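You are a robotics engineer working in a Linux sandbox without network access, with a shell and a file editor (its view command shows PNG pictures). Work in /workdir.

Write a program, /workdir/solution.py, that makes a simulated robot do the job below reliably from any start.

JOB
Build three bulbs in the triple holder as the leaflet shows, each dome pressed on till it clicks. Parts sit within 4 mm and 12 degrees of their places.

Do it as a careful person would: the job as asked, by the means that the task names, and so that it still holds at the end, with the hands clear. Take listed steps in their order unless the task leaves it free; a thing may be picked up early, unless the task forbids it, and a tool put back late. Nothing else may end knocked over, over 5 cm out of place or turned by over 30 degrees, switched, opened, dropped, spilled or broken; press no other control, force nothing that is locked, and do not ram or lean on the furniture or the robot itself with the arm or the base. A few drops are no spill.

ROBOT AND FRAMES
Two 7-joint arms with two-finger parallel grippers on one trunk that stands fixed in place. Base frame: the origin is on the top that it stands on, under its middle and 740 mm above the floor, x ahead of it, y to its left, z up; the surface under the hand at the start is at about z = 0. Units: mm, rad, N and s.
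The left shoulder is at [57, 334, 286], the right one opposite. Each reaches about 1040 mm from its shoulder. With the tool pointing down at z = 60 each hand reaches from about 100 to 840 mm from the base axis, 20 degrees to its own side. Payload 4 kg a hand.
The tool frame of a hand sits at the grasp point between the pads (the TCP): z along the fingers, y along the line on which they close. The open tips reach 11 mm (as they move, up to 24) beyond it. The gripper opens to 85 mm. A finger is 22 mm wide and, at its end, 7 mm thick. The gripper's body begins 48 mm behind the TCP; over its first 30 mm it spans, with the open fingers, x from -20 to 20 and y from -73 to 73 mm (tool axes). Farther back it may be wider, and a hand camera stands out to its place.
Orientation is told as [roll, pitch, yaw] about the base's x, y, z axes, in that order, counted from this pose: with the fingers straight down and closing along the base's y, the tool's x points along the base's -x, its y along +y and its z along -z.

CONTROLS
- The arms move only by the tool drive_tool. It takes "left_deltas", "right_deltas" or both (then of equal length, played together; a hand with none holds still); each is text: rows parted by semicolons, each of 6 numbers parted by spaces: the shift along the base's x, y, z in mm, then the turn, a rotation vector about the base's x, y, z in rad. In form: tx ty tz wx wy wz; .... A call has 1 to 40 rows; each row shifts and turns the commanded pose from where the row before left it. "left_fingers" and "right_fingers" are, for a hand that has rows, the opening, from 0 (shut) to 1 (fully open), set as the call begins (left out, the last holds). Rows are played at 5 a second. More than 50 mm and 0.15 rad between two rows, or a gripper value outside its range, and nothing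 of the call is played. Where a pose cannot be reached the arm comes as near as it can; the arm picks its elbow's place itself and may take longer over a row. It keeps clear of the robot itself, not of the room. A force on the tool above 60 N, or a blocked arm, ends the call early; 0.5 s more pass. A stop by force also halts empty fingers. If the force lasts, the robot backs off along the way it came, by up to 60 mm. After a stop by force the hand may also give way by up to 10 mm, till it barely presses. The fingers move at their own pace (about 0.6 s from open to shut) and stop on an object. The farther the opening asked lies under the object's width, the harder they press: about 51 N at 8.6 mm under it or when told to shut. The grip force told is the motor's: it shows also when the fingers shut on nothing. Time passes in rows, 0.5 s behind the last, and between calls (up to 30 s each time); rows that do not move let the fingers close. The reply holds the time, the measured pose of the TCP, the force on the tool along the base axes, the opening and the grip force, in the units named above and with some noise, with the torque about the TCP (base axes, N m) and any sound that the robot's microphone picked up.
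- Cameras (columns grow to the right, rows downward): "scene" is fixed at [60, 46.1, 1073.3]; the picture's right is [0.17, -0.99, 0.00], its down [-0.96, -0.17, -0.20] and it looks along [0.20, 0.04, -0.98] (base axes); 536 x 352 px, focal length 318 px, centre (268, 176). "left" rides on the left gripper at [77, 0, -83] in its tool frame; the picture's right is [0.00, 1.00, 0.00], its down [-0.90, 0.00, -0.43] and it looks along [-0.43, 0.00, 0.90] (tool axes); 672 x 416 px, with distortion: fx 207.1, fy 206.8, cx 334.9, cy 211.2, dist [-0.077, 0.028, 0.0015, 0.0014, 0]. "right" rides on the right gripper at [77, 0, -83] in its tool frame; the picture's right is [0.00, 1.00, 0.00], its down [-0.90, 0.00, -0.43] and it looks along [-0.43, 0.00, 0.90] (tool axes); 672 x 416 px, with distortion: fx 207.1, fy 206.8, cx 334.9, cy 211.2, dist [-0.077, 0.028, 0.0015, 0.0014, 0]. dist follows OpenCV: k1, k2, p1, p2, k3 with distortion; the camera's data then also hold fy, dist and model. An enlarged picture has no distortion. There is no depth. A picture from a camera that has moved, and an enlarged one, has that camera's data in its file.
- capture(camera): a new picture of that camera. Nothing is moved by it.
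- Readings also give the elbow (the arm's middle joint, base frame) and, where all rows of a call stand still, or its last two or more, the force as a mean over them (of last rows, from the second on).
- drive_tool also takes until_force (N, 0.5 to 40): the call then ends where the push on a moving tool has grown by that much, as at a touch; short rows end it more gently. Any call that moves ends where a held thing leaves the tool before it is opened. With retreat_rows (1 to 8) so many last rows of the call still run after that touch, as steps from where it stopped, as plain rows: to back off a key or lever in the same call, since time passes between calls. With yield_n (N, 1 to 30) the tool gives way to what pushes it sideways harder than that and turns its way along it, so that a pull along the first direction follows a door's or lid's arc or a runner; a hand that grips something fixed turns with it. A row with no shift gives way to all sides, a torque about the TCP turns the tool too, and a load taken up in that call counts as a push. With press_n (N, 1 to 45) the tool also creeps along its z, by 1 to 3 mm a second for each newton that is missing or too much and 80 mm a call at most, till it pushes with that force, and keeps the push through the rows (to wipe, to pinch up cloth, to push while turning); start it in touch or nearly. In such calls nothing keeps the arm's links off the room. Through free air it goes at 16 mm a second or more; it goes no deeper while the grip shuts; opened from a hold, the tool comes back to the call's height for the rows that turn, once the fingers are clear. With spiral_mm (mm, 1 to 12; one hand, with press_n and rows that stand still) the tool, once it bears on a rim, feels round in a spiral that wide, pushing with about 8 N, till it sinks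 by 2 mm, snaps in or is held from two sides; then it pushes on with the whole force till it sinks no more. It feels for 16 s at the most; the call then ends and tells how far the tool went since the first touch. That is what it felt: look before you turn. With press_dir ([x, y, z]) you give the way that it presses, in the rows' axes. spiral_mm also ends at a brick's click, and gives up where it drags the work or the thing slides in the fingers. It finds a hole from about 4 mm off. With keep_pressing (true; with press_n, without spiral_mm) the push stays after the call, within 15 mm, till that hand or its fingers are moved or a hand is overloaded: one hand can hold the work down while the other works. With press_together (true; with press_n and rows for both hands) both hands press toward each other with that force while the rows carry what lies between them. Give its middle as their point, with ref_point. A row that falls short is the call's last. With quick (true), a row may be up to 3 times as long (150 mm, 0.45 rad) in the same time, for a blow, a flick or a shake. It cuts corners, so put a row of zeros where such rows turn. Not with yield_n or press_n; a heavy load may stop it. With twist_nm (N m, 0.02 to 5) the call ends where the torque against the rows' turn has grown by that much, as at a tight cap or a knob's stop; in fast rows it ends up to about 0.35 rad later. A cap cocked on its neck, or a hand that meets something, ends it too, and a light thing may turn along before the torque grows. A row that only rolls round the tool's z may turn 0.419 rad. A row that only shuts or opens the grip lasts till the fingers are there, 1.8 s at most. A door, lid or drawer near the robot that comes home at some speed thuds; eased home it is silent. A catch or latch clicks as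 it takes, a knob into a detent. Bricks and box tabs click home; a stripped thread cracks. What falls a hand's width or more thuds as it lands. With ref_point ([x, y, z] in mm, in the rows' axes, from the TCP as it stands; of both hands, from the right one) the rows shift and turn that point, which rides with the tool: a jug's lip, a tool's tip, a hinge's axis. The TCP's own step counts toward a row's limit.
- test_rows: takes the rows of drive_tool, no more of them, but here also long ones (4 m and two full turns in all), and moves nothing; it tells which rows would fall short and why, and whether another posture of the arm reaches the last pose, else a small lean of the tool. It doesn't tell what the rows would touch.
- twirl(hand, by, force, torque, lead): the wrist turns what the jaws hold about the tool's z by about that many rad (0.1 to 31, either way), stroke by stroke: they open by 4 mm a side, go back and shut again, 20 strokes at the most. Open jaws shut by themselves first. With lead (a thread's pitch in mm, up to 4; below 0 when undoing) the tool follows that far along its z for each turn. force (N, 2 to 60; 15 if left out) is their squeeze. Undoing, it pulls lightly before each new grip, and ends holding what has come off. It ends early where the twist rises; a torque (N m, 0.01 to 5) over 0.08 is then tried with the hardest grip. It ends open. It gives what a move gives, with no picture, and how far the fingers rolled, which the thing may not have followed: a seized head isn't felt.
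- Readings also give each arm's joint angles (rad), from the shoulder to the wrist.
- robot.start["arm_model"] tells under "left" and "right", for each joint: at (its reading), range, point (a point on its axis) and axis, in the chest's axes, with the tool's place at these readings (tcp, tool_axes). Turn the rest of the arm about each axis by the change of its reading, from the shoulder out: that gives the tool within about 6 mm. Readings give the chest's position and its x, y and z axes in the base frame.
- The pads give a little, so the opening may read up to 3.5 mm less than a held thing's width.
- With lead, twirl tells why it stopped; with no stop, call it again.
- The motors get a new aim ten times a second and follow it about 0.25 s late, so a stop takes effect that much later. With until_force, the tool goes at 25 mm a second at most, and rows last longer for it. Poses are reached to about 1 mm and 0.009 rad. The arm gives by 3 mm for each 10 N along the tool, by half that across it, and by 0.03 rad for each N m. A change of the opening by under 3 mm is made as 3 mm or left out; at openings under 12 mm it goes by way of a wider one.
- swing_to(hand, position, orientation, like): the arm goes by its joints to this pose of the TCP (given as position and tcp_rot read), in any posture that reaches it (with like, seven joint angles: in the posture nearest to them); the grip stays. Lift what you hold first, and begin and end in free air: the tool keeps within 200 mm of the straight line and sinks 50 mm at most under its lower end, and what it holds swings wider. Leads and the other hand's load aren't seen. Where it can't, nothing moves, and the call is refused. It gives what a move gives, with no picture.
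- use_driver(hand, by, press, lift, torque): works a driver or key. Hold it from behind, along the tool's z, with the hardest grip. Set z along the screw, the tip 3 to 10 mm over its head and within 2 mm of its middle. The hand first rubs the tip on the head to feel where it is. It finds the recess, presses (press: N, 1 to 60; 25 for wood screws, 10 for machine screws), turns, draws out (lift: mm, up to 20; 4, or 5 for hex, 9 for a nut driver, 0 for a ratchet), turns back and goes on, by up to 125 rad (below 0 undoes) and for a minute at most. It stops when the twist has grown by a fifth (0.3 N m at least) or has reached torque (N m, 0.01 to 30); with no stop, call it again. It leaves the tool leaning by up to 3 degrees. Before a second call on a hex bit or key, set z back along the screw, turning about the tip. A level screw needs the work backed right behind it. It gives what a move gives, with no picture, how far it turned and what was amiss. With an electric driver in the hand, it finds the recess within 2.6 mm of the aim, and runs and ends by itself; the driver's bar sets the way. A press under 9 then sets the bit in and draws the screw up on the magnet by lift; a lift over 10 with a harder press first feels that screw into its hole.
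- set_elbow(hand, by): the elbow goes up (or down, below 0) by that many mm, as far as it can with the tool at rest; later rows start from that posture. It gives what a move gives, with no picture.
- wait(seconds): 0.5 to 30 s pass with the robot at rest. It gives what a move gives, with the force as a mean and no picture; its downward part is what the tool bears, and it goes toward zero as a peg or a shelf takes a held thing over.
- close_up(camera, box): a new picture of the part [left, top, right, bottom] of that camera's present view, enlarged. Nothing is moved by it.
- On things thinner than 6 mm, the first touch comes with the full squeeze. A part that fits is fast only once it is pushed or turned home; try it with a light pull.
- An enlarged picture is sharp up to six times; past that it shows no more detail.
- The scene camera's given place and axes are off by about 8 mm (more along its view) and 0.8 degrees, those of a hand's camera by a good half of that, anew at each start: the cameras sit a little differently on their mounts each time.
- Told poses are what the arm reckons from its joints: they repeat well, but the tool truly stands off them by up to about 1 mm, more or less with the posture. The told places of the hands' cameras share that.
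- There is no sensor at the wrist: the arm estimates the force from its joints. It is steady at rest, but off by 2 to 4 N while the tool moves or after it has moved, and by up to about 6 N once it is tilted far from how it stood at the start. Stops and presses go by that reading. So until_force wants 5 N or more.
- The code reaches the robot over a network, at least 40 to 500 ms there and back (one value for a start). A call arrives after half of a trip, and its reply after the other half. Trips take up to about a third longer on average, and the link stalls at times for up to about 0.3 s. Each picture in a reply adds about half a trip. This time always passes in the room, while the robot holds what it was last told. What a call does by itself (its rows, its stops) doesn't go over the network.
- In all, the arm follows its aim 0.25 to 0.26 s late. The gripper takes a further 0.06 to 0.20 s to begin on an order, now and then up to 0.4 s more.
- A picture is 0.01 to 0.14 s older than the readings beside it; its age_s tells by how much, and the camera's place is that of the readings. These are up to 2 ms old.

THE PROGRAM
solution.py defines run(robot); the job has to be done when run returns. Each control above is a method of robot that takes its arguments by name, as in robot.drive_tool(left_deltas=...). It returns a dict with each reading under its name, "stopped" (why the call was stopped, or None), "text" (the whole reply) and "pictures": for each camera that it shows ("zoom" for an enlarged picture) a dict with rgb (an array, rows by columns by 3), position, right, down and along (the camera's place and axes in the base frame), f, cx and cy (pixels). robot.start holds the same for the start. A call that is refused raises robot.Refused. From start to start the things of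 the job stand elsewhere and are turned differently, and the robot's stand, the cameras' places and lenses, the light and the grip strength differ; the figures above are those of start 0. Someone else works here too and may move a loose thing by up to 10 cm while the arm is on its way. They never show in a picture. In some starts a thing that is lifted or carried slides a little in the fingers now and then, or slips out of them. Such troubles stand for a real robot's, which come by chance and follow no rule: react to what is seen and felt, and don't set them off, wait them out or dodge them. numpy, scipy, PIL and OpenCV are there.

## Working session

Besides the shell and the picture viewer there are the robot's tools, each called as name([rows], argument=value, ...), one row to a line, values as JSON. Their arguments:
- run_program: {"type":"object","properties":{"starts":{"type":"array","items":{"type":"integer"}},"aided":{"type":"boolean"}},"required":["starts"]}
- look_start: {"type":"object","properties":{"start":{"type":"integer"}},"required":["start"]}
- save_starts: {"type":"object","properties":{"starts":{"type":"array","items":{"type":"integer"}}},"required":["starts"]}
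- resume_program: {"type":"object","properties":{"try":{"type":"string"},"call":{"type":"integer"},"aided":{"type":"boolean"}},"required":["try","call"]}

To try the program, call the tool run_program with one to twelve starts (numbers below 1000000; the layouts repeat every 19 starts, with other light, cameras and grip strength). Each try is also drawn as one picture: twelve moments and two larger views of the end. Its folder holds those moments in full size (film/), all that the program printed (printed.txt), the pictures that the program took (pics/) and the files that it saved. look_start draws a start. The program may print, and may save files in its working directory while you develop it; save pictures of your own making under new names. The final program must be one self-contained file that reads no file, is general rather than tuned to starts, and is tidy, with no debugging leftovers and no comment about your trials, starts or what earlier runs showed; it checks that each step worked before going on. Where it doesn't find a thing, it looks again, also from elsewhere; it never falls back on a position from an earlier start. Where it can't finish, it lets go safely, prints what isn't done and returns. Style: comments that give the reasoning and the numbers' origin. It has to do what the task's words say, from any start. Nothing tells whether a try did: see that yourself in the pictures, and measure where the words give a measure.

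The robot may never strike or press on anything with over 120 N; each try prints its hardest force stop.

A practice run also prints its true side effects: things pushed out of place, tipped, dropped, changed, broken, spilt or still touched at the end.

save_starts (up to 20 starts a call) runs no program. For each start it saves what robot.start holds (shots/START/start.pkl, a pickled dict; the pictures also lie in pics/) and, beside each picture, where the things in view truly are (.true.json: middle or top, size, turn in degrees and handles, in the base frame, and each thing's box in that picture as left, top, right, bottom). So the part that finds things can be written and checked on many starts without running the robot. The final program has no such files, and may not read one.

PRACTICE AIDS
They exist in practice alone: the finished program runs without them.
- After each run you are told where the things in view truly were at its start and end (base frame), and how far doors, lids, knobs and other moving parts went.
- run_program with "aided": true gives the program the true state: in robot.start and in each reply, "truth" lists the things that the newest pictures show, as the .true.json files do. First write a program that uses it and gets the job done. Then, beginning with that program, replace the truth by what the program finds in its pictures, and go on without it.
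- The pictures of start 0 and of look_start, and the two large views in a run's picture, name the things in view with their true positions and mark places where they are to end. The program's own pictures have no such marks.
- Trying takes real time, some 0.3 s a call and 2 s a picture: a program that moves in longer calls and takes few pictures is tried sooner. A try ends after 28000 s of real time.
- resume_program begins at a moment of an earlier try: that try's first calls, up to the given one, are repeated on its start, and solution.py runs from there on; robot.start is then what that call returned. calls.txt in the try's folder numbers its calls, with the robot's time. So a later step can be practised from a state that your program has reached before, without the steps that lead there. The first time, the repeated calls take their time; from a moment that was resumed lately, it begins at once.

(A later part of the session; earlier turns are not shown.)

run_program(starts=[28,42,44,45,47,48,49,50])

```text
start 28: the program ran to its end; ended at 574 s after 426 calls; force stops 0; side effects: none; picture: runs/033_start28/film.png
truly, at the start (base frame, mm): bulb housing middle [237.0, -101.0, 35.0], turned 102.0 degrees; lamp driver middle [320.0, -354.0, 19.0], turned 143.0 degrees; diode plate middle [408.0, -460.0, 8.0], turned -122.0 degrees; bulb housing middle [378.0, -57.0, 35.0], turned 127.0 degrees; lamp driver middle [670.0, -245.0, 19.0], turned -144.0 degrees; diode plate middle [662.0, -100.0, 8.0], turned 66.0 degrees; bulb housing middle [333.0, 57.0, 35.0], turned -73.0 degrees; lamp driver middle [572.0, -134.0, 19.0], turned -77.0 degrees; diode plate middle [533.0, -522.0, 8.0], turned 105.0 degrees; bulb dome middle [310.0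, -268.0, 16.0], turned 175.0 degrees; bulb dome middle [236.0, 94.0, 16.0], turned -118.0 degrees; bulb dome middle [119.0, 163.0, 16.0], turned -28.0 degrees; leaflet middle [492.0, 154.0, 133.0], turned -39.0 degrees; driver board block middle [495.0, -354.0, 9.0], turned -45.0 degrees
truly, at the end (base frame, mm): bulb housing middle [336.0, -123.0, 59.0], turned 135.0 degrees; bulb housing middle [400.0, -187.0, 59.0], turned 135.0 degrees; bulb housing middle [272.0, -60.0, 59.0], turned -44.0 degrees; bulb dome middle [400.0, -187.0, 104.0], turned -170.0 degrees; bulb dome middle [336.0, -123.0, 104.0], turned -103.0 degrees; bulb dome middle [272.0, -60.0, 104.0], turned -42.0 degrees; leaflet middle [492.0, 154.0, 133.0], turned -39.0 degrees
569 All three bulbs are built.
filled [4, 4, 4] views 77 calls 277 cpu 36 wall 650

start 42: the program ran to its end; ended at 601 s after 465 calls; force stops 0; side effects: none; picture: runs/033_start42/film.png
truly, at the start (base frame, mm): bulb housing middle [86.0, 131.0, 35.0], turned -51.0 degrees; lamp driver middle [168.0, -272.0, 19.0], turned 132.0 degrees; diode plate middle [449.0, -274.0, 8.0], turned -143.0 degrees; bulb housing middle [195.0, 20.0, 35.0], turned -34.0 degrees; lamp driver middle [356.0, -514.0, 19.0], turned -44.0 degrees; diode plate middle [414.0, -185.0, 8.0], turned 20.0 degrees; bulb housing middle [196.0, -120.0, 35.0], turned -46.0 degrees; lamp driver middle [429.0, -398.0, 19.0], turned 135.0 degrees; diode plate middle [416.0, -485.0, 8.0], turned 124.0 degrees; bulb dome middle [358.0, 250.0, 16.0], turned -24.0 degrees; bulb dome middle [423.0, 111.0, 16.0], turned -117.0 degrees; bulb dome middle [415.0, -74.0, 16.0], turned -19.0 degrees; leaflet middle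 [606.0, -87.0, 133.0], turned -89.0 degrees; housing board middle [260.0, 120.0, 11.0], turned -90.0 degrees; driver board block middle [250.0, -450.0, 9.0], turned -90.0 degrees
truly, at the end (base frame, mm): bulb housing middle [300.0, -85.0, 59.0], turned -89.0 degrees; bulb housing middle [300.0, -175.0, 59.0], turned -90.0 degrees; bulb housing middle [300.0, -265.0, 59.0], turned -90.0 degrees; bulb dome middle [300.0, -85.0, 104.0], turned -55.0 degrees; bulb dome middle [300.0, -175.0, 104.0], turned -148.0 degrees; bulb dome middle [300.0, -265.0, 104.0], turned -19.0 degrees; driver board block middle [250.0, -450.0, 9.0], turned -90.0 degrees
592 All three bulbs are built.
filled [4, 4, 4] views 80 calls 309 cpu 42 wall 622

start 44: the program ran to its end; ended at 606 s after 457 calls; force stops 0; side effects: none; picture: runs/033_start44/film.png
truly, at the start (base frame, mm): bulb housing middle [299.0, 410.0, 35.0], turned -126.0 degrees; lamp driver middle [400.0, -300.0, 19.0], turned 17.0 degrees; diode plate middle [315.0, -526.0, 8.0], turned -169.0 degrees; bulb housing middle [47.0, 150.0, 35.0], turned -128.0 degrees; lamp driver middle [410.0, -226.0, 19.0], turned 5.0 degrees; diode plate middle [196.0, -166.0, 8.0], turned 41.0 degrees; bulb housing middle [164.0, 102.0, 35.0], turned -73.0 degrees; lamp driver middle [344.0, -393.0, 19.0], turned 14.0 degrees; diode plate middle [331.0, -264.0, 8.0], turned 117.0 degrees; bulb dome middle [111.0, -117.0, 16.0], turned -27.0 degrees; bulb dome middle [374.0, 183.0, 16.0], turned 17.0 degrees; bulb dome middle [406.0, -19.0, 16.0], turned 112.0 degrees; leaflet middle [588.0, -141.0, 133.0], turned -90.0 degrees; tray middle [370.0, 850.0, 14.0], turned -90.0 degrees; housing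 board middle [263.0, 271.0, 11.0], turned -95.0 degrees
truly, at the end (base frame, mm): bulb housing middle [300.0, 15.0, 59.0], turned 90.0 degrees; diode plate middle [300.0, -165.0, 98.0], turned -109.0 degrees; bulb housing middle [300.0, -75.0, 59.0], turned 90.0 degrees; bulb housing middle [300.0, -165.0, 59.0], turned -91.0 degrees; bulb dome middle [300.0, -165.0, 104.0], turned 33.0 degrees; bulb dome middle [300.0, 15.0, 104.0], turned -19.0 degrees; bulb dome middle [300.0, -75.0, 104.0], turned 141.0 degrees; driver board block middle [250.0, -350.0, 9.0], turned -90.0 degrees
596 All three bulbs are built.
filled [4, 4, 4] views 78 calls 304 cpu 38 wall 611

start 45: the program ran to its end; ended at 598 s after 443 calls; force stops 0; side effects: none; picture: runs/033_start45/film.png
truly, at the start (base frame, mm): bulb housing middle [352.0, 222.0, 35.0], turned 172.0 degrees; lamp driver middle [390.0, -178.0, 19.0], turned 48.0 degrees; diode plate middle [161.0, -212.0, 8.0], turned -27.0 degrees; bulb housing middle [425.0, -116.0, 35.0], turned 94.0 degrees; lamp driver middle [156.0, -92.0, 19.0], turned -45.0 degrees; diode plate middle [359.0, -340.0, 8.0], turned 0.0 degrees; bulb housing middle [159.0, -22.0, 35.0], turned -126.0 degrees; lamp driver middle [311.0, -426.0, 19.0], turned -110.0 degrees; diode plate middle [436.0, -310.0, 8.0], turned 2.0 degrees; bulb dome middle [387.0, 391.0, 16.0], turned -104.0 degrees; bulb dome middle [171.0, 101.0, 16.0], turned -132.0 degrees; bulb dome middle [346.0, 66.0, 16.0], turned -176.0 degrees; leaflet middle [627.0, -50.0, 133.0], turned -89.0 degrees; housing board middle [260.0, 170.0, 11.0], turned -90.0 degrees; driver board block middle [250.0, -400.0, 9.0], turned -90.0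 degrees
truly, at the end (base frame, mm): bulb housing middle [300.0, -35.0, 59.0], turned 89.0 degrees; bulb housing middle [300.0, -215.0, 59.0], turned 89.0 degrees; bulb housing middle [300.0, -125.0, 59.0], turned 88.0 degrees; bulb dome middle [300.0, -35.0, 104.0], turned -164.0 degrees; bulb dome middle [300.0, -125.0, 104.0], turned -162.0 degrees; bulb dome middle [300.0, -215.0, 104.0], turned 125.0 degrees; driver board block middle [250.0, -400.0, 9.0], turned -90.0 degrees
587 All three bulbs are built.
filled [4, 4, 4] views 77 calls 293 cpu 37 wall 619

start 47: the program ran to its end; ended at 578 s after 470 calls; force stops 0; side effects: none; picture: runs/033_start47/film.png
truly, at the start (base frame, mm): bulb housing middle [237.0, -101.0, 35.0], turned 102.0 degrees; lamp driver middle [320.0, -354.0, 19.0], turned 143.0 degrees; diode plate middle [408.0, -460.0, 8.0], turned -122.0 degrees; bulb housing middle [378.0, -57.0, 35.0], turned 127.0 degrees; lamp driver middle [670.0, -245.0, 19.0], turned -144.0 degrees; diode plate middle [662.0, -100.0, 8.0], turned 66.0 degrees; bulb housing middle [333.0, 57.0, 35.0], turned -73.0 degrees; lamp driver middle [572.0, -134.0, 19.0], turned -77.0 degrees; diode plate middle [533.0, -522.0, 8.0], turned 105.0 degrees; bulb dome middle [310.0, -268.0, 16.0], turned 175.0 degrees; bulb dome middle [236.0, 94.0, 16.0], turned -118.0 degrees; bulb dome middle [119.0, 163.0, 16.0], turned -28.0 degrees; leaflet middle [492.0, 154.0, 133.0], turned -39.0 degrees; driver board block middle [495.0, -354.0, 9.0], turned -45.0 degrees
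truly, at the end (base frame, mm): bulb housing middle [336.0, -123.0, 59.0], turned 134.0 degrees; bulb housing middle [400.0, -187.0, 59.0], turned 134.0 degrees; bulb housing middle [272.0, -60.0, 59.0], turned -45.0 degrees; bulb dome middle [400.0, -187.0, 104.0], turned -172.0 degrees; bulb dome middle [336.0, -123.0, 104.0], turned -103.0 degrees; bulb dome middle [272.0, -60.0, 104.0], turned -42.0 degrees; leaflet middle [492.0, 154.0, 133.0], turned -39.0 degrees
322 Trying again: a diode plate slipped.
329 Trying again: a diode plate is not in its place.
573 All three bulbs are built.
filled [4, 4, 4] views 88 calls 299 cpu 43 wall 672

start 48: the program ran to its end; ended at 831 s after 525 calls; force stops 0; side effects: none; picture: runs/033_start48/film.png
truly, at the start (base frame, mm): bulb housing middle [82.0, 194.0, 35.0], turned 109.0 degrees; lamp driver middle [483.0, -365.0, 19.0], turned 2.0 degrees; diode plate middle [202.0, -134.0, 8.0], turned -142.0 degrees; bulb housing middle [346.0, 157.0, 35.0], turned 96.0 degrees; lamp driver middle [208.0, -485.0, 19.0], turned -18.0 degrees; diode plate middle [379.0, -453.0, 8.0], turned 53.0 degrees; bulb housing middle [233.0, 36.0, 35.0], turned -179.0 degrees; lamp driver middle [375.0, -295.0, 19.0], turned 60.0 degrees; diode plate middle [415.0, -204.0, 8.0], turned 152.0 degrees; bulb dome middle [509.0, 173.0, 16.0], turned 56.0 degrees; bulb dome middle [445.0, -2.0, 16.0], turned 179.0 degrees; bulb dome middle [362.0, 444.0, 16.0], turned -6.0 degrees; housing board middle [260.0, 220.0, 11.0], turned -90.0 degrees; leaflet middle [603.0, -150.0, 133.0], turned -90.0 degrees
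truly, at the end (base frame, mm): bulb housing middle [300.0, 15.0, 59.0], turned 90.0 degrees; diode plate middle [300.0, 15.0, 98.0], turned -141.0 degrees; bulb housing middle [300.0, -75.0, 59.0], turned 89.0 degrees; bulb housing middle [300.0, -165.0, 59.0], turned -94.0 degrees; bulb dome middle [300.0, -75.0, 104.0], turned 26.0 degrees; bulb dome middle [300.0, -165.0, 104.0], turned 162.0 degrees; bulb dome middle [300.0, 15.0, 104.0], turned -66.0 degrees; driver board block middle [250.0, -350.0, 9.0], turned -90.0 degrees
822 All three bulbs are built.
filled [4, 4, 4] views 86 calls 351 cpu 46 wall 793

start 49: the program ran to its end; ended at 692 s after 485 calls; force stops 0; side effects: none; picture: runs/033_start49/film.png
truly, at the start (base frame, mm): bulb housing middle [461.0, 68.0, 35.0], turned 45.0 degrees; lamp driver middle [132.0, -217.0, 19.0], turned 21.0 degrees; diode plate middle [233.0, -109.0, 8.0], turned 174.0 degrees; bulb housing middle [96.0, 108.0, 35.0], turned 42.0 degrees; diode plate middle [417.0, -230.0, 8.0], turned -16.0 degrees; bulb housing middle [197.0, -30.0, 35.0], turned -25.0 degrees; diode plate middle [448.0, -101.0, 8.0], turned -95.0 degrees; bulb dome middle [355.0, 405.0, 16.0], turned 0.0 degrees; bulb dome middle [245.0, 524.0, 16.0], turned 157.0 degrees; bulb dome middle [533.0, 353.0, 16.0], turned -177.0 degrees; leaflet middle [623.0, 17.0, 133.0], turned -89.0 degrees; housing board middle [260.0, 320.0, 11.0], turned -90.0 degrees; driver board block middle [250.0, -250.0, 9.0], turned -90.0 degrees
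truly, at the end (base frame, mm): bulb housing middle [300.0, 25.0, 59.0], turned 91.0 degrees; bulb housing middle [300.0, 115.0, 59.0], turned -91.0 degrees; bulb housing middle [300.0, -65.0, 59.0], turned -93.0 degrees; bulb dome middle [300.0, 25.0, 104.0], turned -59.0 degrees; bulb dome middle [300.0, 115.0, 104.0], turned 67.0 degrees; bulb dome middle [300.0, -65.0, 104.0], turned 158.0 degrees; driver board block middle [250.0, -250.0, 9.0], turned -90.0 degrees
682 All three bulbs are built.
filled [4, 4, 4] views 80 calls 325 cpu 38 wall 696

start 50: the program ran to its end; ended at 590 s after 452 calls; force stops 0; side effects: none; picture: runs/033_start50/film.png
truly, at the start (base frame, mm): bulb housing middle [175.0, -48.0, 35.0], turned -160.0 degrees; lamp driver middle [220.0, -286.0, 19.0], turned 141.0 degrees; diode plate middle [431.0, -377.0, 8.0], turned -2.0 degrees; bulb housing middle [311.0, 193.0, 35.0], turned 71.0 degrees; lamp driver middle [367.0, -404.0, 19.0], turned -23.0 degrees; diode plate middle [96.0, -167.0, 8.0], turned 38.0 degrees; bulb housing middle [404.0, -228.0, 35.0], turned 6.0 degrees; lamp driver middle [454.0, -469.0, 19.0], turned 142.0 degrees; diode plate middle [331.0, -546.0, 8.0], turned 124.0 degrees; bulb dome middle [400.0, -125.0, 16.0], turned 4.0 degrees; bulb dome middle [509.0, 61.0, 16.0], turned 96.0 degrees; bulb dome middle [515.0, 216.0, 16.0], turned 55.0 degrees; leaflet middle [587.0, -282.0, 133.0], turned -88.0 degrees; driver board block middle [250.0, -450.0, 9.0], turned -90.0 degrees; housing board middle [275.0, 140.0, 11.0], turned -69.0 degrees
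truly, at the end (base frame, mm): bulb housing middle [300.0, -174.0, 59.0], turned 90.0 degrees; bulb housing middle [300.0, -84.0, 59.0], turned 90.0 degrees; diode plate middle [300.0, -86.0, 98.0], turned 67.0 degrees; bulb housing middle [300.0, -265.0, 59.0], turned 90.0 degrees; bulb dome middle [300.0, -265.0, 104.0], turned 65.0 degrees; bulb dome middle [300.0, -174.0, 104.0], turned 66.0 degrees; bulb dome middle [300.0, -85.0, 104.0], turned 0.0 degrees; driver board block middle [250.0, -450.0, 9.0], turned -90.0 degrees
580 All three bulbs are built.
filled [4, 4, 4] views 78 calls 301 cpu 36 wall 625
```

```bash
cd /workdir; cat tmp/sum.py | head -40; python tmp/sum.py 033_start28 033_start42 033_start44 033_start45 033_start47 033_start48 033_start49 033_start50 | cut -c1-220
```

```text
# sum.py RUN... : one-line-per-event summary of a run + contact sheet of the is_home views
exec(open('/workdir/tmp/off.py').read())
import re
rows=[]
for run in sys.argv[1:]:
  for R in sorted(glob.glob(f'/workdir/runs/{run}*')):
    name=os.path.basename(R); L=open(R+'/log.txt').read().split('\n'); out=[]; ims=[]
    for i,l in enumerate(L):
        t=l[:8].strip().split('.')[0]
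        m=re.search(r'take <(\w+).* zz (\S+).*Pick\((\w)\w+ h(-?\d+) l(-?\d+) w(\S+)\)',l)
        if m: out.append(f"\n {t} {m[1][:2]}"+(f" LYING{m[2]}" if m[2]!='1.00' else '')+f" {m[3]}"+(f" l{m[5]}" if m[5]!='0' else ''))
        m=re.search(r'measure_held V(\d+) <\D+ \[(.*?)\]',l)
        if m:
            m2=re.search(r'P\[(.*?)\]h\S+z\[(.*?)\], (\S+)\)',L[i+1]); b=np.array(m2[1].split(),float); z=np.array(m2[2].split(','),float)
            out.append(f"held{b.round(1).tolist()} s{m2[3]}")
        m=re.search(r'lower \w+ P\[(.*?)\]',l)
        if m:
            z=float(m[1].split()[2]); f=[x for x in L[i:i+8] if 'until_force' in x]
            if f: p=re.search(r'\} \[(.*?)\]',f[0])[1].split(','); out.append(f"dz{float(p[2])-z:+.1f}")
        if re.search(r'^\s*\S+\s+(set_down|settle|search|recover|shed)',l): out.append(l.split()[1].upper())
        m=re.search(r'is_home V(\d+) (\w+)',l)
        if m:
            ok='True' in L[i+1]; out.append('ok' if ok else f'NOTHOME(V{m[1]})'); v=V(name,int(m[1])); im=bgr(v)[58:358,186:486]; cv2.putText(im,m[1],(3,30),0,1,(0,255,255),2); ims.append(im)
        m=re.search(r"'press_n': (\d+)",l)
        if m: out.append(f"p{m[1]}"+('*' if 'snap' in l else ''))
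        if 'PRINT' in l: out.append('['+l.split('PRINT')[1].strip().replace('Trying again: ','')+']')
        if re.search(r'thud|crack',l): out.append('THUD')
        if 'snap' in l and 'press_n' not in l: out.append('snap')
    s=' '.join(out)
    print(name, s if os.environ.get('FULL') else ' |'.join(x for x in s.split('\n') if re.search(r'[A-Z]{3}|\[[a-z]',x)))
    rows+= (ims+[np.zeros((300,300,3),np.uint8)]*14)[:14]
tile(rows,14,sc=0.45)
033_start28 
033_start42  344 dr r l-38 SET_DOWN 
033_start44 
033_start45 
033_start47  315 di r [a diode plate slipped.] RECOVER SHED NOTHOME(V51) ok [a diode plate is not in its place.] RECOVER SEARCH 
033_start48  267 ho l l-22 SET_DOWN  | 371 dr r l30 SET_DOWN  | 459 dr r l-7 SET_DOWN 
033_start49  372 dr r l-30 SET_DOWN 
033_start50 
```

View /workdir/tmp/m.png

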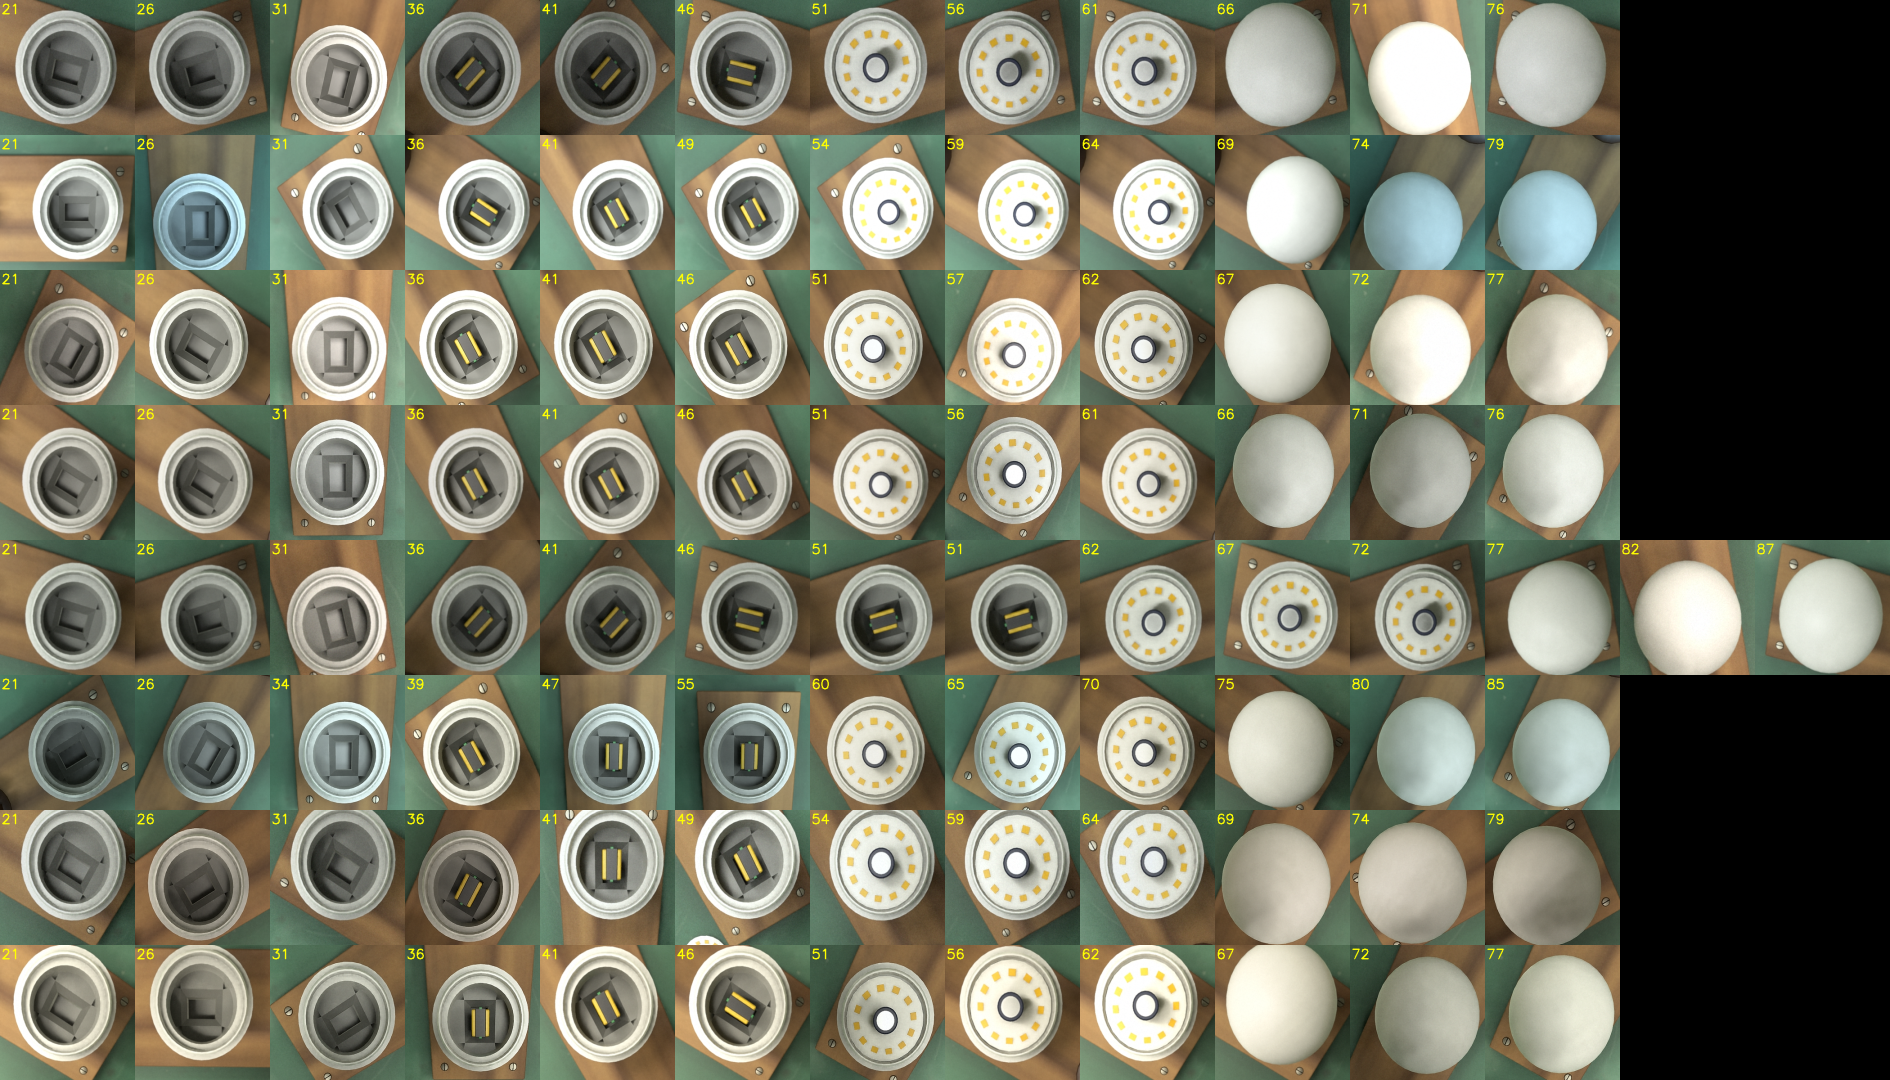

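run_program(starts=[51,52,54,56,57,58,59,60,62,65,72,74])

```text
start 51: the program ran to its end; ended at 749 s after 512 calls; force stops 0; side effects: none; picture: runs/034_start51/film.png
truly, at the start (base frame, mm): bulb housing middle [454.0, 59.0, 35.0], turned -58.0 degrees; lamp driver middle [377.0, -226.0, 19.0], turned -164.0 degrees; diode plate middle [393.0, -145.0, 8.0], turned -159.0 degrees; bulb housing middle [160.0, -19.0, 35.0], turned 135.0 degrees; lamp driver middle [377.0, -285.0, 19.0], turned 157.0 degrees; diode plate middle [366.0, -531.0, 8.0], turned -52.0 degrees; bulb housing middle [175.0, 214.0, 35.0], turned -25.0 degrees; lamp driver middle [373.0, -464.0, 19.0], turned 143.0 degrees; diode plate middle [179.0, -383.0, 8.0], turned -101.0 degrees; bulb dome middle [139.0, -175.0, 16.0], turned -163.0 degrees; bulb dome middle [567.0, 119.0, 16.0], turned 75.0 degrees; bulb dome middle [348.0, 150.0, 16.0], turned 173.0 degrees; leaflet middle [577.0, -224.0, 133.0], turned -85.0 degrees; housing board middle [260.0, 120.0, 11.0], turned -90.0 degrees; driver board block middle [250.0, -450.0, 9.0], turned -90.0 degrees
truly, at the end (base frame, mm): bulb housing middle [300.0, -175.0, 59.0], turned -90.0 degrees; bulb housing middle [300.0, -265.0, 59.0], turned 89.0 degrees; bulb housing middle [300.0, -85.0, 59.0], turned 90.0 degrees; bulb dome middle [300.0, -265.0, 104.0], turned -162.0 degrees; bulb dome middle [300.0, -175.0, 104.0], turned 73.0 degrees; bulb dome middle [300.0, -85.0, 104.0], turned 142.0 degrees; driver board block middle [250.0, -450.0, 9.0], turned -90.0 degrees
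234 Trying again: a housing has moved.
742 All three bulbs are built.
filled [4, 4, 4] views 87 calls 341 cpu 46 wall 917

start 52: the program ran to its end; ended at 772 s after 485 calls; force stops 0; side effects: none; picture: runs/034_start52/film.png
truly, at the start (base frame, mm): bulb housing middle [70.0, 99.0, 35.0], turned 46.0 degrees; lamp driver middle [188.0, -351.0, 19.0], turned -140.0 degrees; diode plate middle [395.0, -304.0, 8.0], turned -15.0 degrees; bulb housing middle [181.0, -129.0, 35.0], turned 149.0 degrees; lamp driver middle [356.0, -452.0, 19.0], turned -46.0 degrees; diode plate middle [397.0, -186.0, 8.0], turned -93.0 degrees; bulb housing middle [411.0, -105.0, 35.0], turned -148.0 degrees; lamp driver middle [349.0, -510.0, 19.0], turned 76.0 degrees; diode plate middle [360.0, -394.0, 8.0], turned 78.0 degrees; bulb dome middle [377.0, 178.0, 16.0], turned 46.0 degrees; bulb dome middle [432.0, -15.0, 16.0], turned -160.0 degrees; bulb dome middle [105.0, -26.0, 16.0], turned 175.0 degrees; leaflet middle [616.0, -174.0, 133.0], turned -93.0 degrees; housing board middle [260.0, 120.0, 11.0], turned -90.0 degrees; driver board block middle [250.0, -450.0, 9.0], turned -90.0 degrees
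truly, at the end (base frame, mm): bulb housing middle [300.0, -85.0, 59.0], turned -91.0 degrees; bulb housing middle [300.0, -264.0, 59.0], turned 90.0 degrees; bulb housing middle [300.0, -175.0, 59.0], turned -92.0 degrees; bulb dome middle [300.0, -85.0, 104.0], turned 16.0 degrees; bulb dome middle [300.0, -175.0, 104.0], turned -160.0 degrees; bulb dome middle [300.0, -264.0, 104.0], turned 175.0 degrees; driver board block middle [250.0, -450.0, 9.0], turned -90.0 degrees
763 All three bulbs are built.
filled [4, 4, 4] views 80 calls 325 cpu 43 wall 950

start 54: the program ran to its end; ended at 925 s after 647 calls; force stops 0; side effects: none; picture: runs/034_start54/film.png
truly, at the start (base frame, mm): bulb housing middle [174.0, 264.0, 35.0], turned 69.0 degrees; lamp driver middle [89.0, -603.0, 19.0], turned 39.0 degrees; diode plate middle [270.0, -552.0, 8.0], turned -164.0 degrees; bulb housing middle [324.0, -35.0, 35.0], turned -17.0 degrees; lamp driver middle [272.0, -453.0, 19.0], turned 44.0 degrees; diode plate middle [328.0, -477.0, 8.0], turned -171.0 degrees; bulb housing middle [22.0, -152.0, 35.0], turned -121.0 degrees; lamp driver middle [350.0, -331.0, 19.0], turned 41.0 degrees; diode plate middle [380.0, -645.0, 8.0], turned -5.0 degrees; bulb dome middle [383.0, 59.0, 16.0], turned 153.0 degrees; bulb dome middle [282.0, 292.0, 16.0], turned 146.0 degrees; bulb dome middle [304.0, 192.0, 16.0], turned 86.0 degrees; leaflet middle [573.0, -227.0, 133.0], turned -90.0 degrees; housing board middle [210.0, 70.0, 11.0], turned -90.0 degrees
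truly, at the end (base frame, mm): bulb housing middle [250.0, -135.0, 59.0], turned 90.0 degrees; bulb housing middle [250.0, -225.0, 59.0], turned -89.0 degrees; bulb housing middle [250.0, -315.0, 59.0], turned -89.0 degrees; bulb dome middle [250.0, -315.0, 104.0], turned 122.0 degrees; bulb dome middle [250.0, -135.0, 104.0], turned 93.0 degrees; bulb dome middle [250.0, -225.0, 104.0], turned 64.0 degrees; driver board block middle [200.0, -500.0, 9.0], turned -90.0 degrees
240 Trying again: the housing does not go in.
255 Trying again: a housing is not in its place.
294 Trying again: a housing has moved.
916 All three bulbs are built.
filled [4, 4, 4] views 103 calls 440 cpu 61 wall 1140

start 56: the program ran to its end; ended at 881 s after 555 calls; force stops 0; side effects: none; picture: runs/034_start56/film.png
truly, at the start (base frame, mm): bulb housing middle [385.0, 224.0, 35.0], turned 95.0 degrees; lamp driver middle [389.0, -312.0, 19.0], turned -102.0 degrees; bulb housing middle [204.0, 365.0, 35.0], turned -11.0 degrees; lamp driver middle [347.0, -447.0, 19.0], turned 58.0 degrees; diode plate middle [329.0, -393.0, 8.0], turned 48.0 degrees; bulb housing middle [112.0, 77.0, 35.0], turned -19.0 degrees; lamp driver middle [270.0, -304.0, 19.0], turned -29.0 degrees; bulb dome middle [384.0, -54.0, 16.0], turned -148.0 degrees; bulb dome middle [368.0, 95.0, 16.0], turned -162.0 degrees; leaflet middle [570.0, -101.0, 133.0], turned -88.0 degrees; housing board middle [210.0, 170.0, 11.0], turned -90.0 degrees
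truly, at the end (base frame, mm): bulb housing middle [250.0, -35.0, 59.0], turned 90.0 degrees; bulb housing middle [250.0, -125.0, 59.0], turned -89.0 degrees; diode plate middle [250.0, -36.0, 98.0], turned 108.0 degrees; bulb housing middle [250.0, -215.0, 59.0], turned -90.0 degrees; bulb dome middle [250.0, -125.0, 104.0], turned -147.0 degrees; bulb dome middle [250.0, -35.0, 104.0], turned 169.0 degrees; bulb dome middle [250.0, -215.0, 104.0], turned -120.0 degrees; driver board block middle [200.0, -400.0, 9.0], turned -90.0 degrees
204 Trying again: a housing has moved.
869 All three bulbs are built.
filled [4, 4, 4] views 90 calls 374 cpu 54 wall 1068

start 57: the program ran to its end; ended at 864 s after 523 calls; force stops 0; side effects: none; picture: runs/034_start57/film.png
truly, at the start (base frame, mm): bulb housing middle [440.0, 64.0, 35.0], turned 79.0 degrees; lamp driver middle [440.0, -289.0, 19.0], turned -134.0 degrees; diode plate middle [450.0, -43.0, 8.0], turned -94.0 degrees; bulb housing middle [138.0, 12.0, 35.0], turned -98.0 degrees; lamp driver middle [467.0, -334.0, 19.0], turned -51.0 degrees; diode plate middle [367.0, -245.0, 8.0], turned -12.0 degrees; bulb housing middle [521.0, 177.0, 35.0], turned -133.0 degrees; lamp driver middle [185.0, -191.0, 19.0], turned 170.0 degrees; diode plate middle [438.0, -236.0, 8.0], turned 152.0 degrees; bulb dome middle [406.0, -130.0, 16.0], turned 134.0 degrees; bulb dome middle [428.0, 140.0, 16.0], turned -179.0 degrees; bulb dome middle [439.0, 335.0, 16.0], turned 93.0 degrees; leaflet middle [601.0, -101.0, 133.0], turned -91.0 degrees; housing board middle [260.0, 220.0, 11.0], turned -90.0 degrees; driver board block middle [250.0, -350.0, 9.0], turned -90.0 degrees
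truly, at the end (base frame, mm): bulb housing middle [300.0, -75.0, 59.0], turned 91.0 degrees; bulb housing middle [300.0, -165.0, 59.0], turned 90.0 degrees; bulb housing middle [300.0, 15.0, 59.0], turned 90.0 degrees; bulb dome middle [300.0, -165.0, 104.0], turned 134.0 degrees; bulb dome middle [300.0, -75.0, 104.0], turned -175.0 degrees; bulb dome middle [300.0, 15.0, 104.0], turned 32.0 degrees; driver board block middle [250.0, -350.0, 9.0], turned -90.0 degrees
215 Trying again: a housing has moved.
858 All three bulbs are built.
filled [4, 4, 4] views 91 calls 344 cpu 55 wall 1026

start 58: the program ran to its end; ended at 833 s after 506 calls; force stops 0; side effects: none; picture: runs/034_start58/film.png
truly, at the start (base frame, mm): bulb housing middle [400.0, 0.0, 35.0], turned -109.0 degrees; lamp driver middle [501.0, -496.0, 19.0], turned -33.0 degrees; diode plate middle [391.0, -251.0, 8.0], turned 105.0 degrees; bulb housing middle [52.0, 132.0, 35.0], turned 32.0 degrees; lamp driver middle [345.0, -398.0, 19.0], turned 173.0 degrees; diode plate middle [395.0, -336.0, 8.0], turned 154.0 degrees; bulb housing middle [165.0, -236.0, 35.0], turned -46.0 degrees; lamp driver middle [334.0, -546.0, 19.0], turned 46.0 degrees; diode plate middle [131.0, -651.0, 8.0], turned 38.0 degrees; bulb dome middle [426.0, -106.0, 16.0], turned 19.0 degrees; bulb dome middle [202.0, -118.0, 16.0], turned 94.0 degrees; bulb dome middle [489.0, 57.0, 16.0], turned -147.0 degrees; leaflet middle [611.0, -236.0, 133.0], turned -96.0 degrees; housing board middle [260.0, 70.0, 11.0], turned -90.0 degrees; driver board block middle [250.0, -500.0, 9.0], turned -90.0 degrees
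truly, at the end (base frame, mm): bulb housing middle [300.0, -225.0, 59.0], turned -90.0 degrees; bulb housing middle [300.0, -135.0, 59.0], turned -90.0 degrees; bulb housing middle [300.0, -315.0, 59.0], turned -90.0 degrees; bulb dome middle [300.0, -225.0, 104.0], turned 19.0 degrees; bulb dome middle [300.0, -315.0, 104.0], turned 3.0 degrees; bulb dome middle [300.0, -135.0, 104.0], turned 154.0 degrees; driver board block middle [250.0, -500.0, 9.0], turned -90.0 degrees
611 Trying again: a diode plate has moved.
827 All three bulbs are built.
filled [4, 4, 4] views 87 calls 335 cpu 46 wall 1014

start 59: the program ran to its end; ended at 857 s after 493 calls; force stops 0; side effects: none; picture: runs/034_start59/film.png
truly, at the start (base frame, mm): bulb housing middle [310.0, 2.0, 35.0], turned -120.0 degrees; lamp driver middle [395.0, -189.0, 19.0], turned 12.0 degrees; diode plate middle [454.0, -289.0, 8.0], turned -146.0 degrees; bulb housing middle [177.0, 21.0, 35.0], turned 93.0 degrees; lamp driver middle [145.0, -254.0, 19.0], turned 145.0 degrees; diode plate middle [515.0, -414.0, 8.0], turned -128.0 degrees; bulb housing middle [452.0, 129.0, 35.0], turned 21.0 degrees; lamp driver middle [212.0, -200.0, 19.0], turned -28.0 degrees; diode plate middle [483.0, -513.0, 8.0], turned 96.0 degrees; bulb dome middle [140.0, -139.0, 16.0], turned 12.0 degrees; bulb dome middle [399.0, -60.0, 16.0], turned 37.0 degrees; bulb dome middle [357.0, 179.0, 16.0], turned -132.0 degrees; leaflet middle [609.0, -116.0, 133.0], turned -90.0 degrees; housing board middle [260.0, 120.0, 11.0], turned -90.0 degrees; driver board block middle [250.0, -450.0, 9.0], turned -90.0 degrees
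truly, at the end (base frame, mm): bulb housing middle [300.0, -265.0, 59.0], turned -90.0 degrees; bulb housing middle [300.0, -175.0, 59.0], turned 90.0 degrees; bulb housing middle [300.0, -85.0, 59.0], turned -89.0 degrees; bulb dome middle [300.0, -265.0, 104.0], turned 66.0 degrees; bulb dome middle [300.0, -175.0, 104.0], turned 38.0 degrees; bulb dome middle [300.0, -85.0, 104.0], turned -161.0 degrees; driver board block middle [250.0, -450.0, 9.0], turned -90.0 degrees
848 All three bulbs are built.
filled [4, 4, 4] views 81 calls 332 cpu 43 wall 1033

start 60: the program ran to its end; ended at 793 s after 507 calls; force stops 0; side effects: none; picture: runs/034_start60/film.png
truly, at the start (base frame, mm): bulb housing middle [322.0, 115.0, 35.0], turned -149.0 degrees; lamp driver middle [362.0, -178.0, 19.0], turned 25.0 degrees; diode plate middle [289.0, -551.0, 8.0], turned -122.0 degrees; bulb housing middle [301.0, -17.0, 35.0], turned -121.0 degrees; lamp driver middle [175.0, -168.0, 19.0], turned 163.0 degrees; diode plate middle [368.0, -380.0, 8.0], turned 11.0 degrees; bulb housing middle [90.0, -130.0, 35.0], turned -99.0 degrees; lamp driver middle [389.0, -513.0, 19.0], turned 178.0 degrees; diode plate middle [130.0, -639.0, 8.0], turned 142.0 degrees; bulb dome middle [379.0, 225.0, 16.0], turned -44.0 degrees; bulb dome middle [289.0, 244.0, 16.0], turned 108.0 degrees; bulb dome middle [68.0, 100.0, 16.0], turned -35.0 degrees; leaflet middle [538.0, -178.0, 133.0], turned -92.0 degrees; housing board middle [210.0, 70.0, 11.0], turned -90.0 degrees
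truly, at the end (base frame, mm): bulb housing middle [250.0, -135.0, 59.0], turned -90.0 degrees; bulb housing middle [250.0, -315.0, 59.0], turned -91.0 degrees; bulb dome middle [250.0, -225.0, 104.0], turned -46.0 degrees; bulb dome middle [250.0, -135.0, 104.0], turned 79.0 degrees; bulb dome middle [250.0, -315.0, 104.0], turned 176.0 degrees; driver board block middle [200.0, -500.0, 9.0], turned -90.0 degrees
786 All three bulbs are built.
filled [4, 4, 4] views 83 calls 341 cpu 44 wall 1002

start 62: the program ran to its end; ended at 719 s after 494 calls; force stops 0; side effects: none; picture: runs/034_start62/film.png
truly, at the start (base frame, mm): bulb housing middle [482.0, 253.0, 35.0], turned 3.0 degrees; lamp driver middle [416.0, -355.0, 19.0], turned -82.0 degrees; diode plate middle [399.0, -116.0, 8.0], turned 102.0 degrees; bulb housing middle [232.0, -5.0, 35.0], turned 10.0 degrees; lamp driver middle [354.0, -468.0, 19.0], turned -12.0 degrees; diode plate middle [323.0, -307.0, 8.0], turned 160.0 degrees; bulb housing middle [130.0, -51.0, 35.0], turned 160.0 degrees; diode plate middle [108.0, -216.0, 8.0], turned -58.0 degrees; bulb dome middle [456.0, -195.0, 16.0], turned 84.0 degrees; bulb dome middle [445.0, -34.0, 16.0], turned -171.0 degrees; bulb dome middle [430.0, 421.0, 16.0], turned 86.0 degrees; leaflet middle [611.0, -190.0, 133.0], turned -92.0 degrees; housing board middle [260.0, 220.0, 11.0], turned -90.0 degrees; driver board block middle [250.0, -350.0, 9.0], turned -90.0 degrees
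truly, at the end (base frame, mm): bulb housing middle [300.0, 15.0, 59.0], turned -89.0 degrees; bulb housing middle [300.0, -75.0, 59.0], turned 90.0 degrees; bulb housing middle [300.0, -165.0, 59.0], turned -90.0 degrees; bulb dome middle [300.0, -165.0, 104.0], turned 54.0 degrees; bulb dome middle [300.0, -75.0, 104.0], turned -172.0 degrees; bulb dome middle [300.0, 15.0, 104.0], turned 26.0 degrees; driver board block middle [250.0, -350.0, 9.0], turned -90.0 degrees
713 All three bulbs are built.
filled [4, 4, 4] views 83 calls 328 cpu 46 wall 892

start 65: the program ran to its end; ended at 799 s after 528 calls; force stops 0; side effects: none; picture: runs/034_start65/film.png
truly, at the start (base frame, mm): bulb housing middle [383.0, 158.0, 35.0], turned 59.0 degrees; diode plate middle [396.0, -325.0, 8.0], turned -152.0 degrees; bulb housing middle [444.0, 284.0, 35.0], turned -93.0 degrees; lamp driver middle [353.0, -249.0, 19.0], turned 119.0 degrees; diode plate middle [391.0, -447.0, 8.0], turned 30.0 degrees; bulb housing middle [139.0, -4.0, 35.0], turned -158.0 degrees; lamp driver middle [316.0, -409.0, 19.0], turned -47.0 degrees; diode plate middle [137.0, -248.0, 8.0], turned 70.0 degrees; bulb dome middle [68.0, 165.0, 16.0], turned -110.0 degrees; bulb dome middle [422.0, -214.0, 16.0], turned -139.0 degrees; bulb dome middle [537.0, 74.0, 16.0], turned 100.0 degrees; housing board middle [224.0, 62.0, 11.0], turned -114.0 degrees; leaflet middle [593.0, -264.0, 133.0], turned -87.0 degrees
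truly, at the end (base frame, mm): bulb housing middle [300.0, -174.0, 59.0], turned 89.0 degrees; bulb housing middle [300.0, -85.0, 59.0], turned -90.0 degrees; bulb housing middle [300.0, -265.0, 59.0], turned -89.0 degrees; bulb dome middle [300.0, -85.0, 104.0], turned -110.0 degrees; bulb dome middle [300.0, -265.0, 104.0], turned -168.0 degrees; bulb dome middle [300.0, -174.0, 104.0], turned 100.0 degrees; driver board block middle [250.0, -450.0, 9.0], turned -90.0 degrees
792 All three bulbs are built.
filled [4, 4, 4] views 86 calls 354 cpu 46 wall 997

start 72: the program ran to its end; ended at 823 s after 553 calls; force stops 0; side effects: none; picture: runs/034_start72/film.png
truly, at the start (base frame, mm): bulb housing middle [135.0, -18.0, 35.0], turned -171.0 degrees; lamp driver middle [147.0, -269.0, 19.0], turned -168.0 degrees; diode plate middle [142.0, -205.0, 8.0], turned 121.0 degrees; bulb housing middle [142.0, -120.0, 35.0], turned 139.0 degrees; lamp driver middle [60.0, -256.0, 19.0], turned 34.0 degrees; diode plate middle [343.0, -424.0, 8.0], turned -149.0 degrees; bulb housing middle [189.0, 74.0, 35.0], turned -55.0 degrees; diode plate middle [376.0, -272.0, 8.0], turned 85.0 degrees; bulb dome middle [371.0, -189.0, 16.0], turned -91.0 degrees; bulb dome middle [435.0, 200.0, 16.0], turned 161.0 degrees; bulb dome middle [358.0, 68.0, 16.0], turned -166.0 degrees; leaflet middle [542.0, -157.0, 133.0], turned -86.0 degrees; driver board block middle [200.0, -450.0, 9.0], turned -90.0 degrees
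truly, at the end (base frame, mm): bulb housing middle [250.0, -175.0, 59.0], turned -89.0 degrees; diode plate middle [250.0, -86.0, 98.0], turned 91.0 degrees; bulb housing middle [250.0, -265.0, 59.0], turned 90.0 degrees; bulb housing middle [250.0, -85.0, 59.0], turned -90.0 degrees; bulb dome middle [250.0, -265.0, 104.0], turned -92.0 degrees; bulb dome middle [250.0, -85.0, 104.0], turned 101.0 degrees; bulb dome middle [250.0, -175.0, 104.0], turned 163.0 degrees; driver board block middle [200.0, -450.0, 9.0], turned -90.0 degrees
816 All three bulbs are built.
filled [4, 4, 4] views 89 calls 373 cpu 51 wall 1005

start 74: the program ran to its end; ended at 824 s after 557 calls; force stops 0; side effects: none; picture: runs/034_start74/film.png
truly, at the start (base frame, mm): bulb housing middle [36.0, 201.0, 35.0], turned 115.0 degrees; lamp driver middle [322.0, -222.0, 19.0], turned -77.0 degrees; diode plate middle [19.0, -221.0, 8.0], turned -104.0 degrees; bulb housing middle [370.0, 158.0, 35.0], turned 13.0 degrees; lamp driver middle [344.0, -172.0, 19.0], turned -153.0 degrees; diode plate middle [391.0, -460.0, 8.0], turned 9.0 degrees; bulb housing middle [170.0, -198.0, 35.0], turned -65.0 degrees; lamp driver middle [297.0, -403.0, 19.0], turned 166.0 degrees; bulb dome middle [111.0, -5.0, 16.0], turned 178.0 degrees; bulb dome middle [130.0, -84.0, 16.0], turned -91.0 degrees; bulb dome middle [346.0, 16.0, 16.0], turned -126.0 degrees; leaflet middle [505.0, -175.0, 133.0], turned -90.0 degrees; housing board middle [210.0, 170.0, 11.0], turned -90.0 degrees
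truly, at the end (base frame, mm): bulb housing middle [250.0, -35.0, 59.0], turned 90.0 degrees; bulb housing middle [250.0, -125.0, 59.0], turned -90.0 degrees; diode plate middle [251.0, -124.0, 98.0], turned 69.0 degrees; bulb housing middle [250.0, -215.0, 59.0], turned -90.0 degrees; diode plate middle [249.0, -34.0, 98.0], turned -113.0 degrees; bulb dome middle [250.0, -125.0, 104.0], turned 179.0 degrees; bulb dome middle [250.0, -215.0, 104.0], turned -91.0 degrees; bulb dome middle [250.0, -35.0, 104.0], turned -125.0 degrees; driver board block middle [200.0, -400.0, 9.0], turned -90.0 degrees
816 All three bulbs are built.
filled [4, 4, 4] views 89 calls 378 cpu 53 wall 998
```

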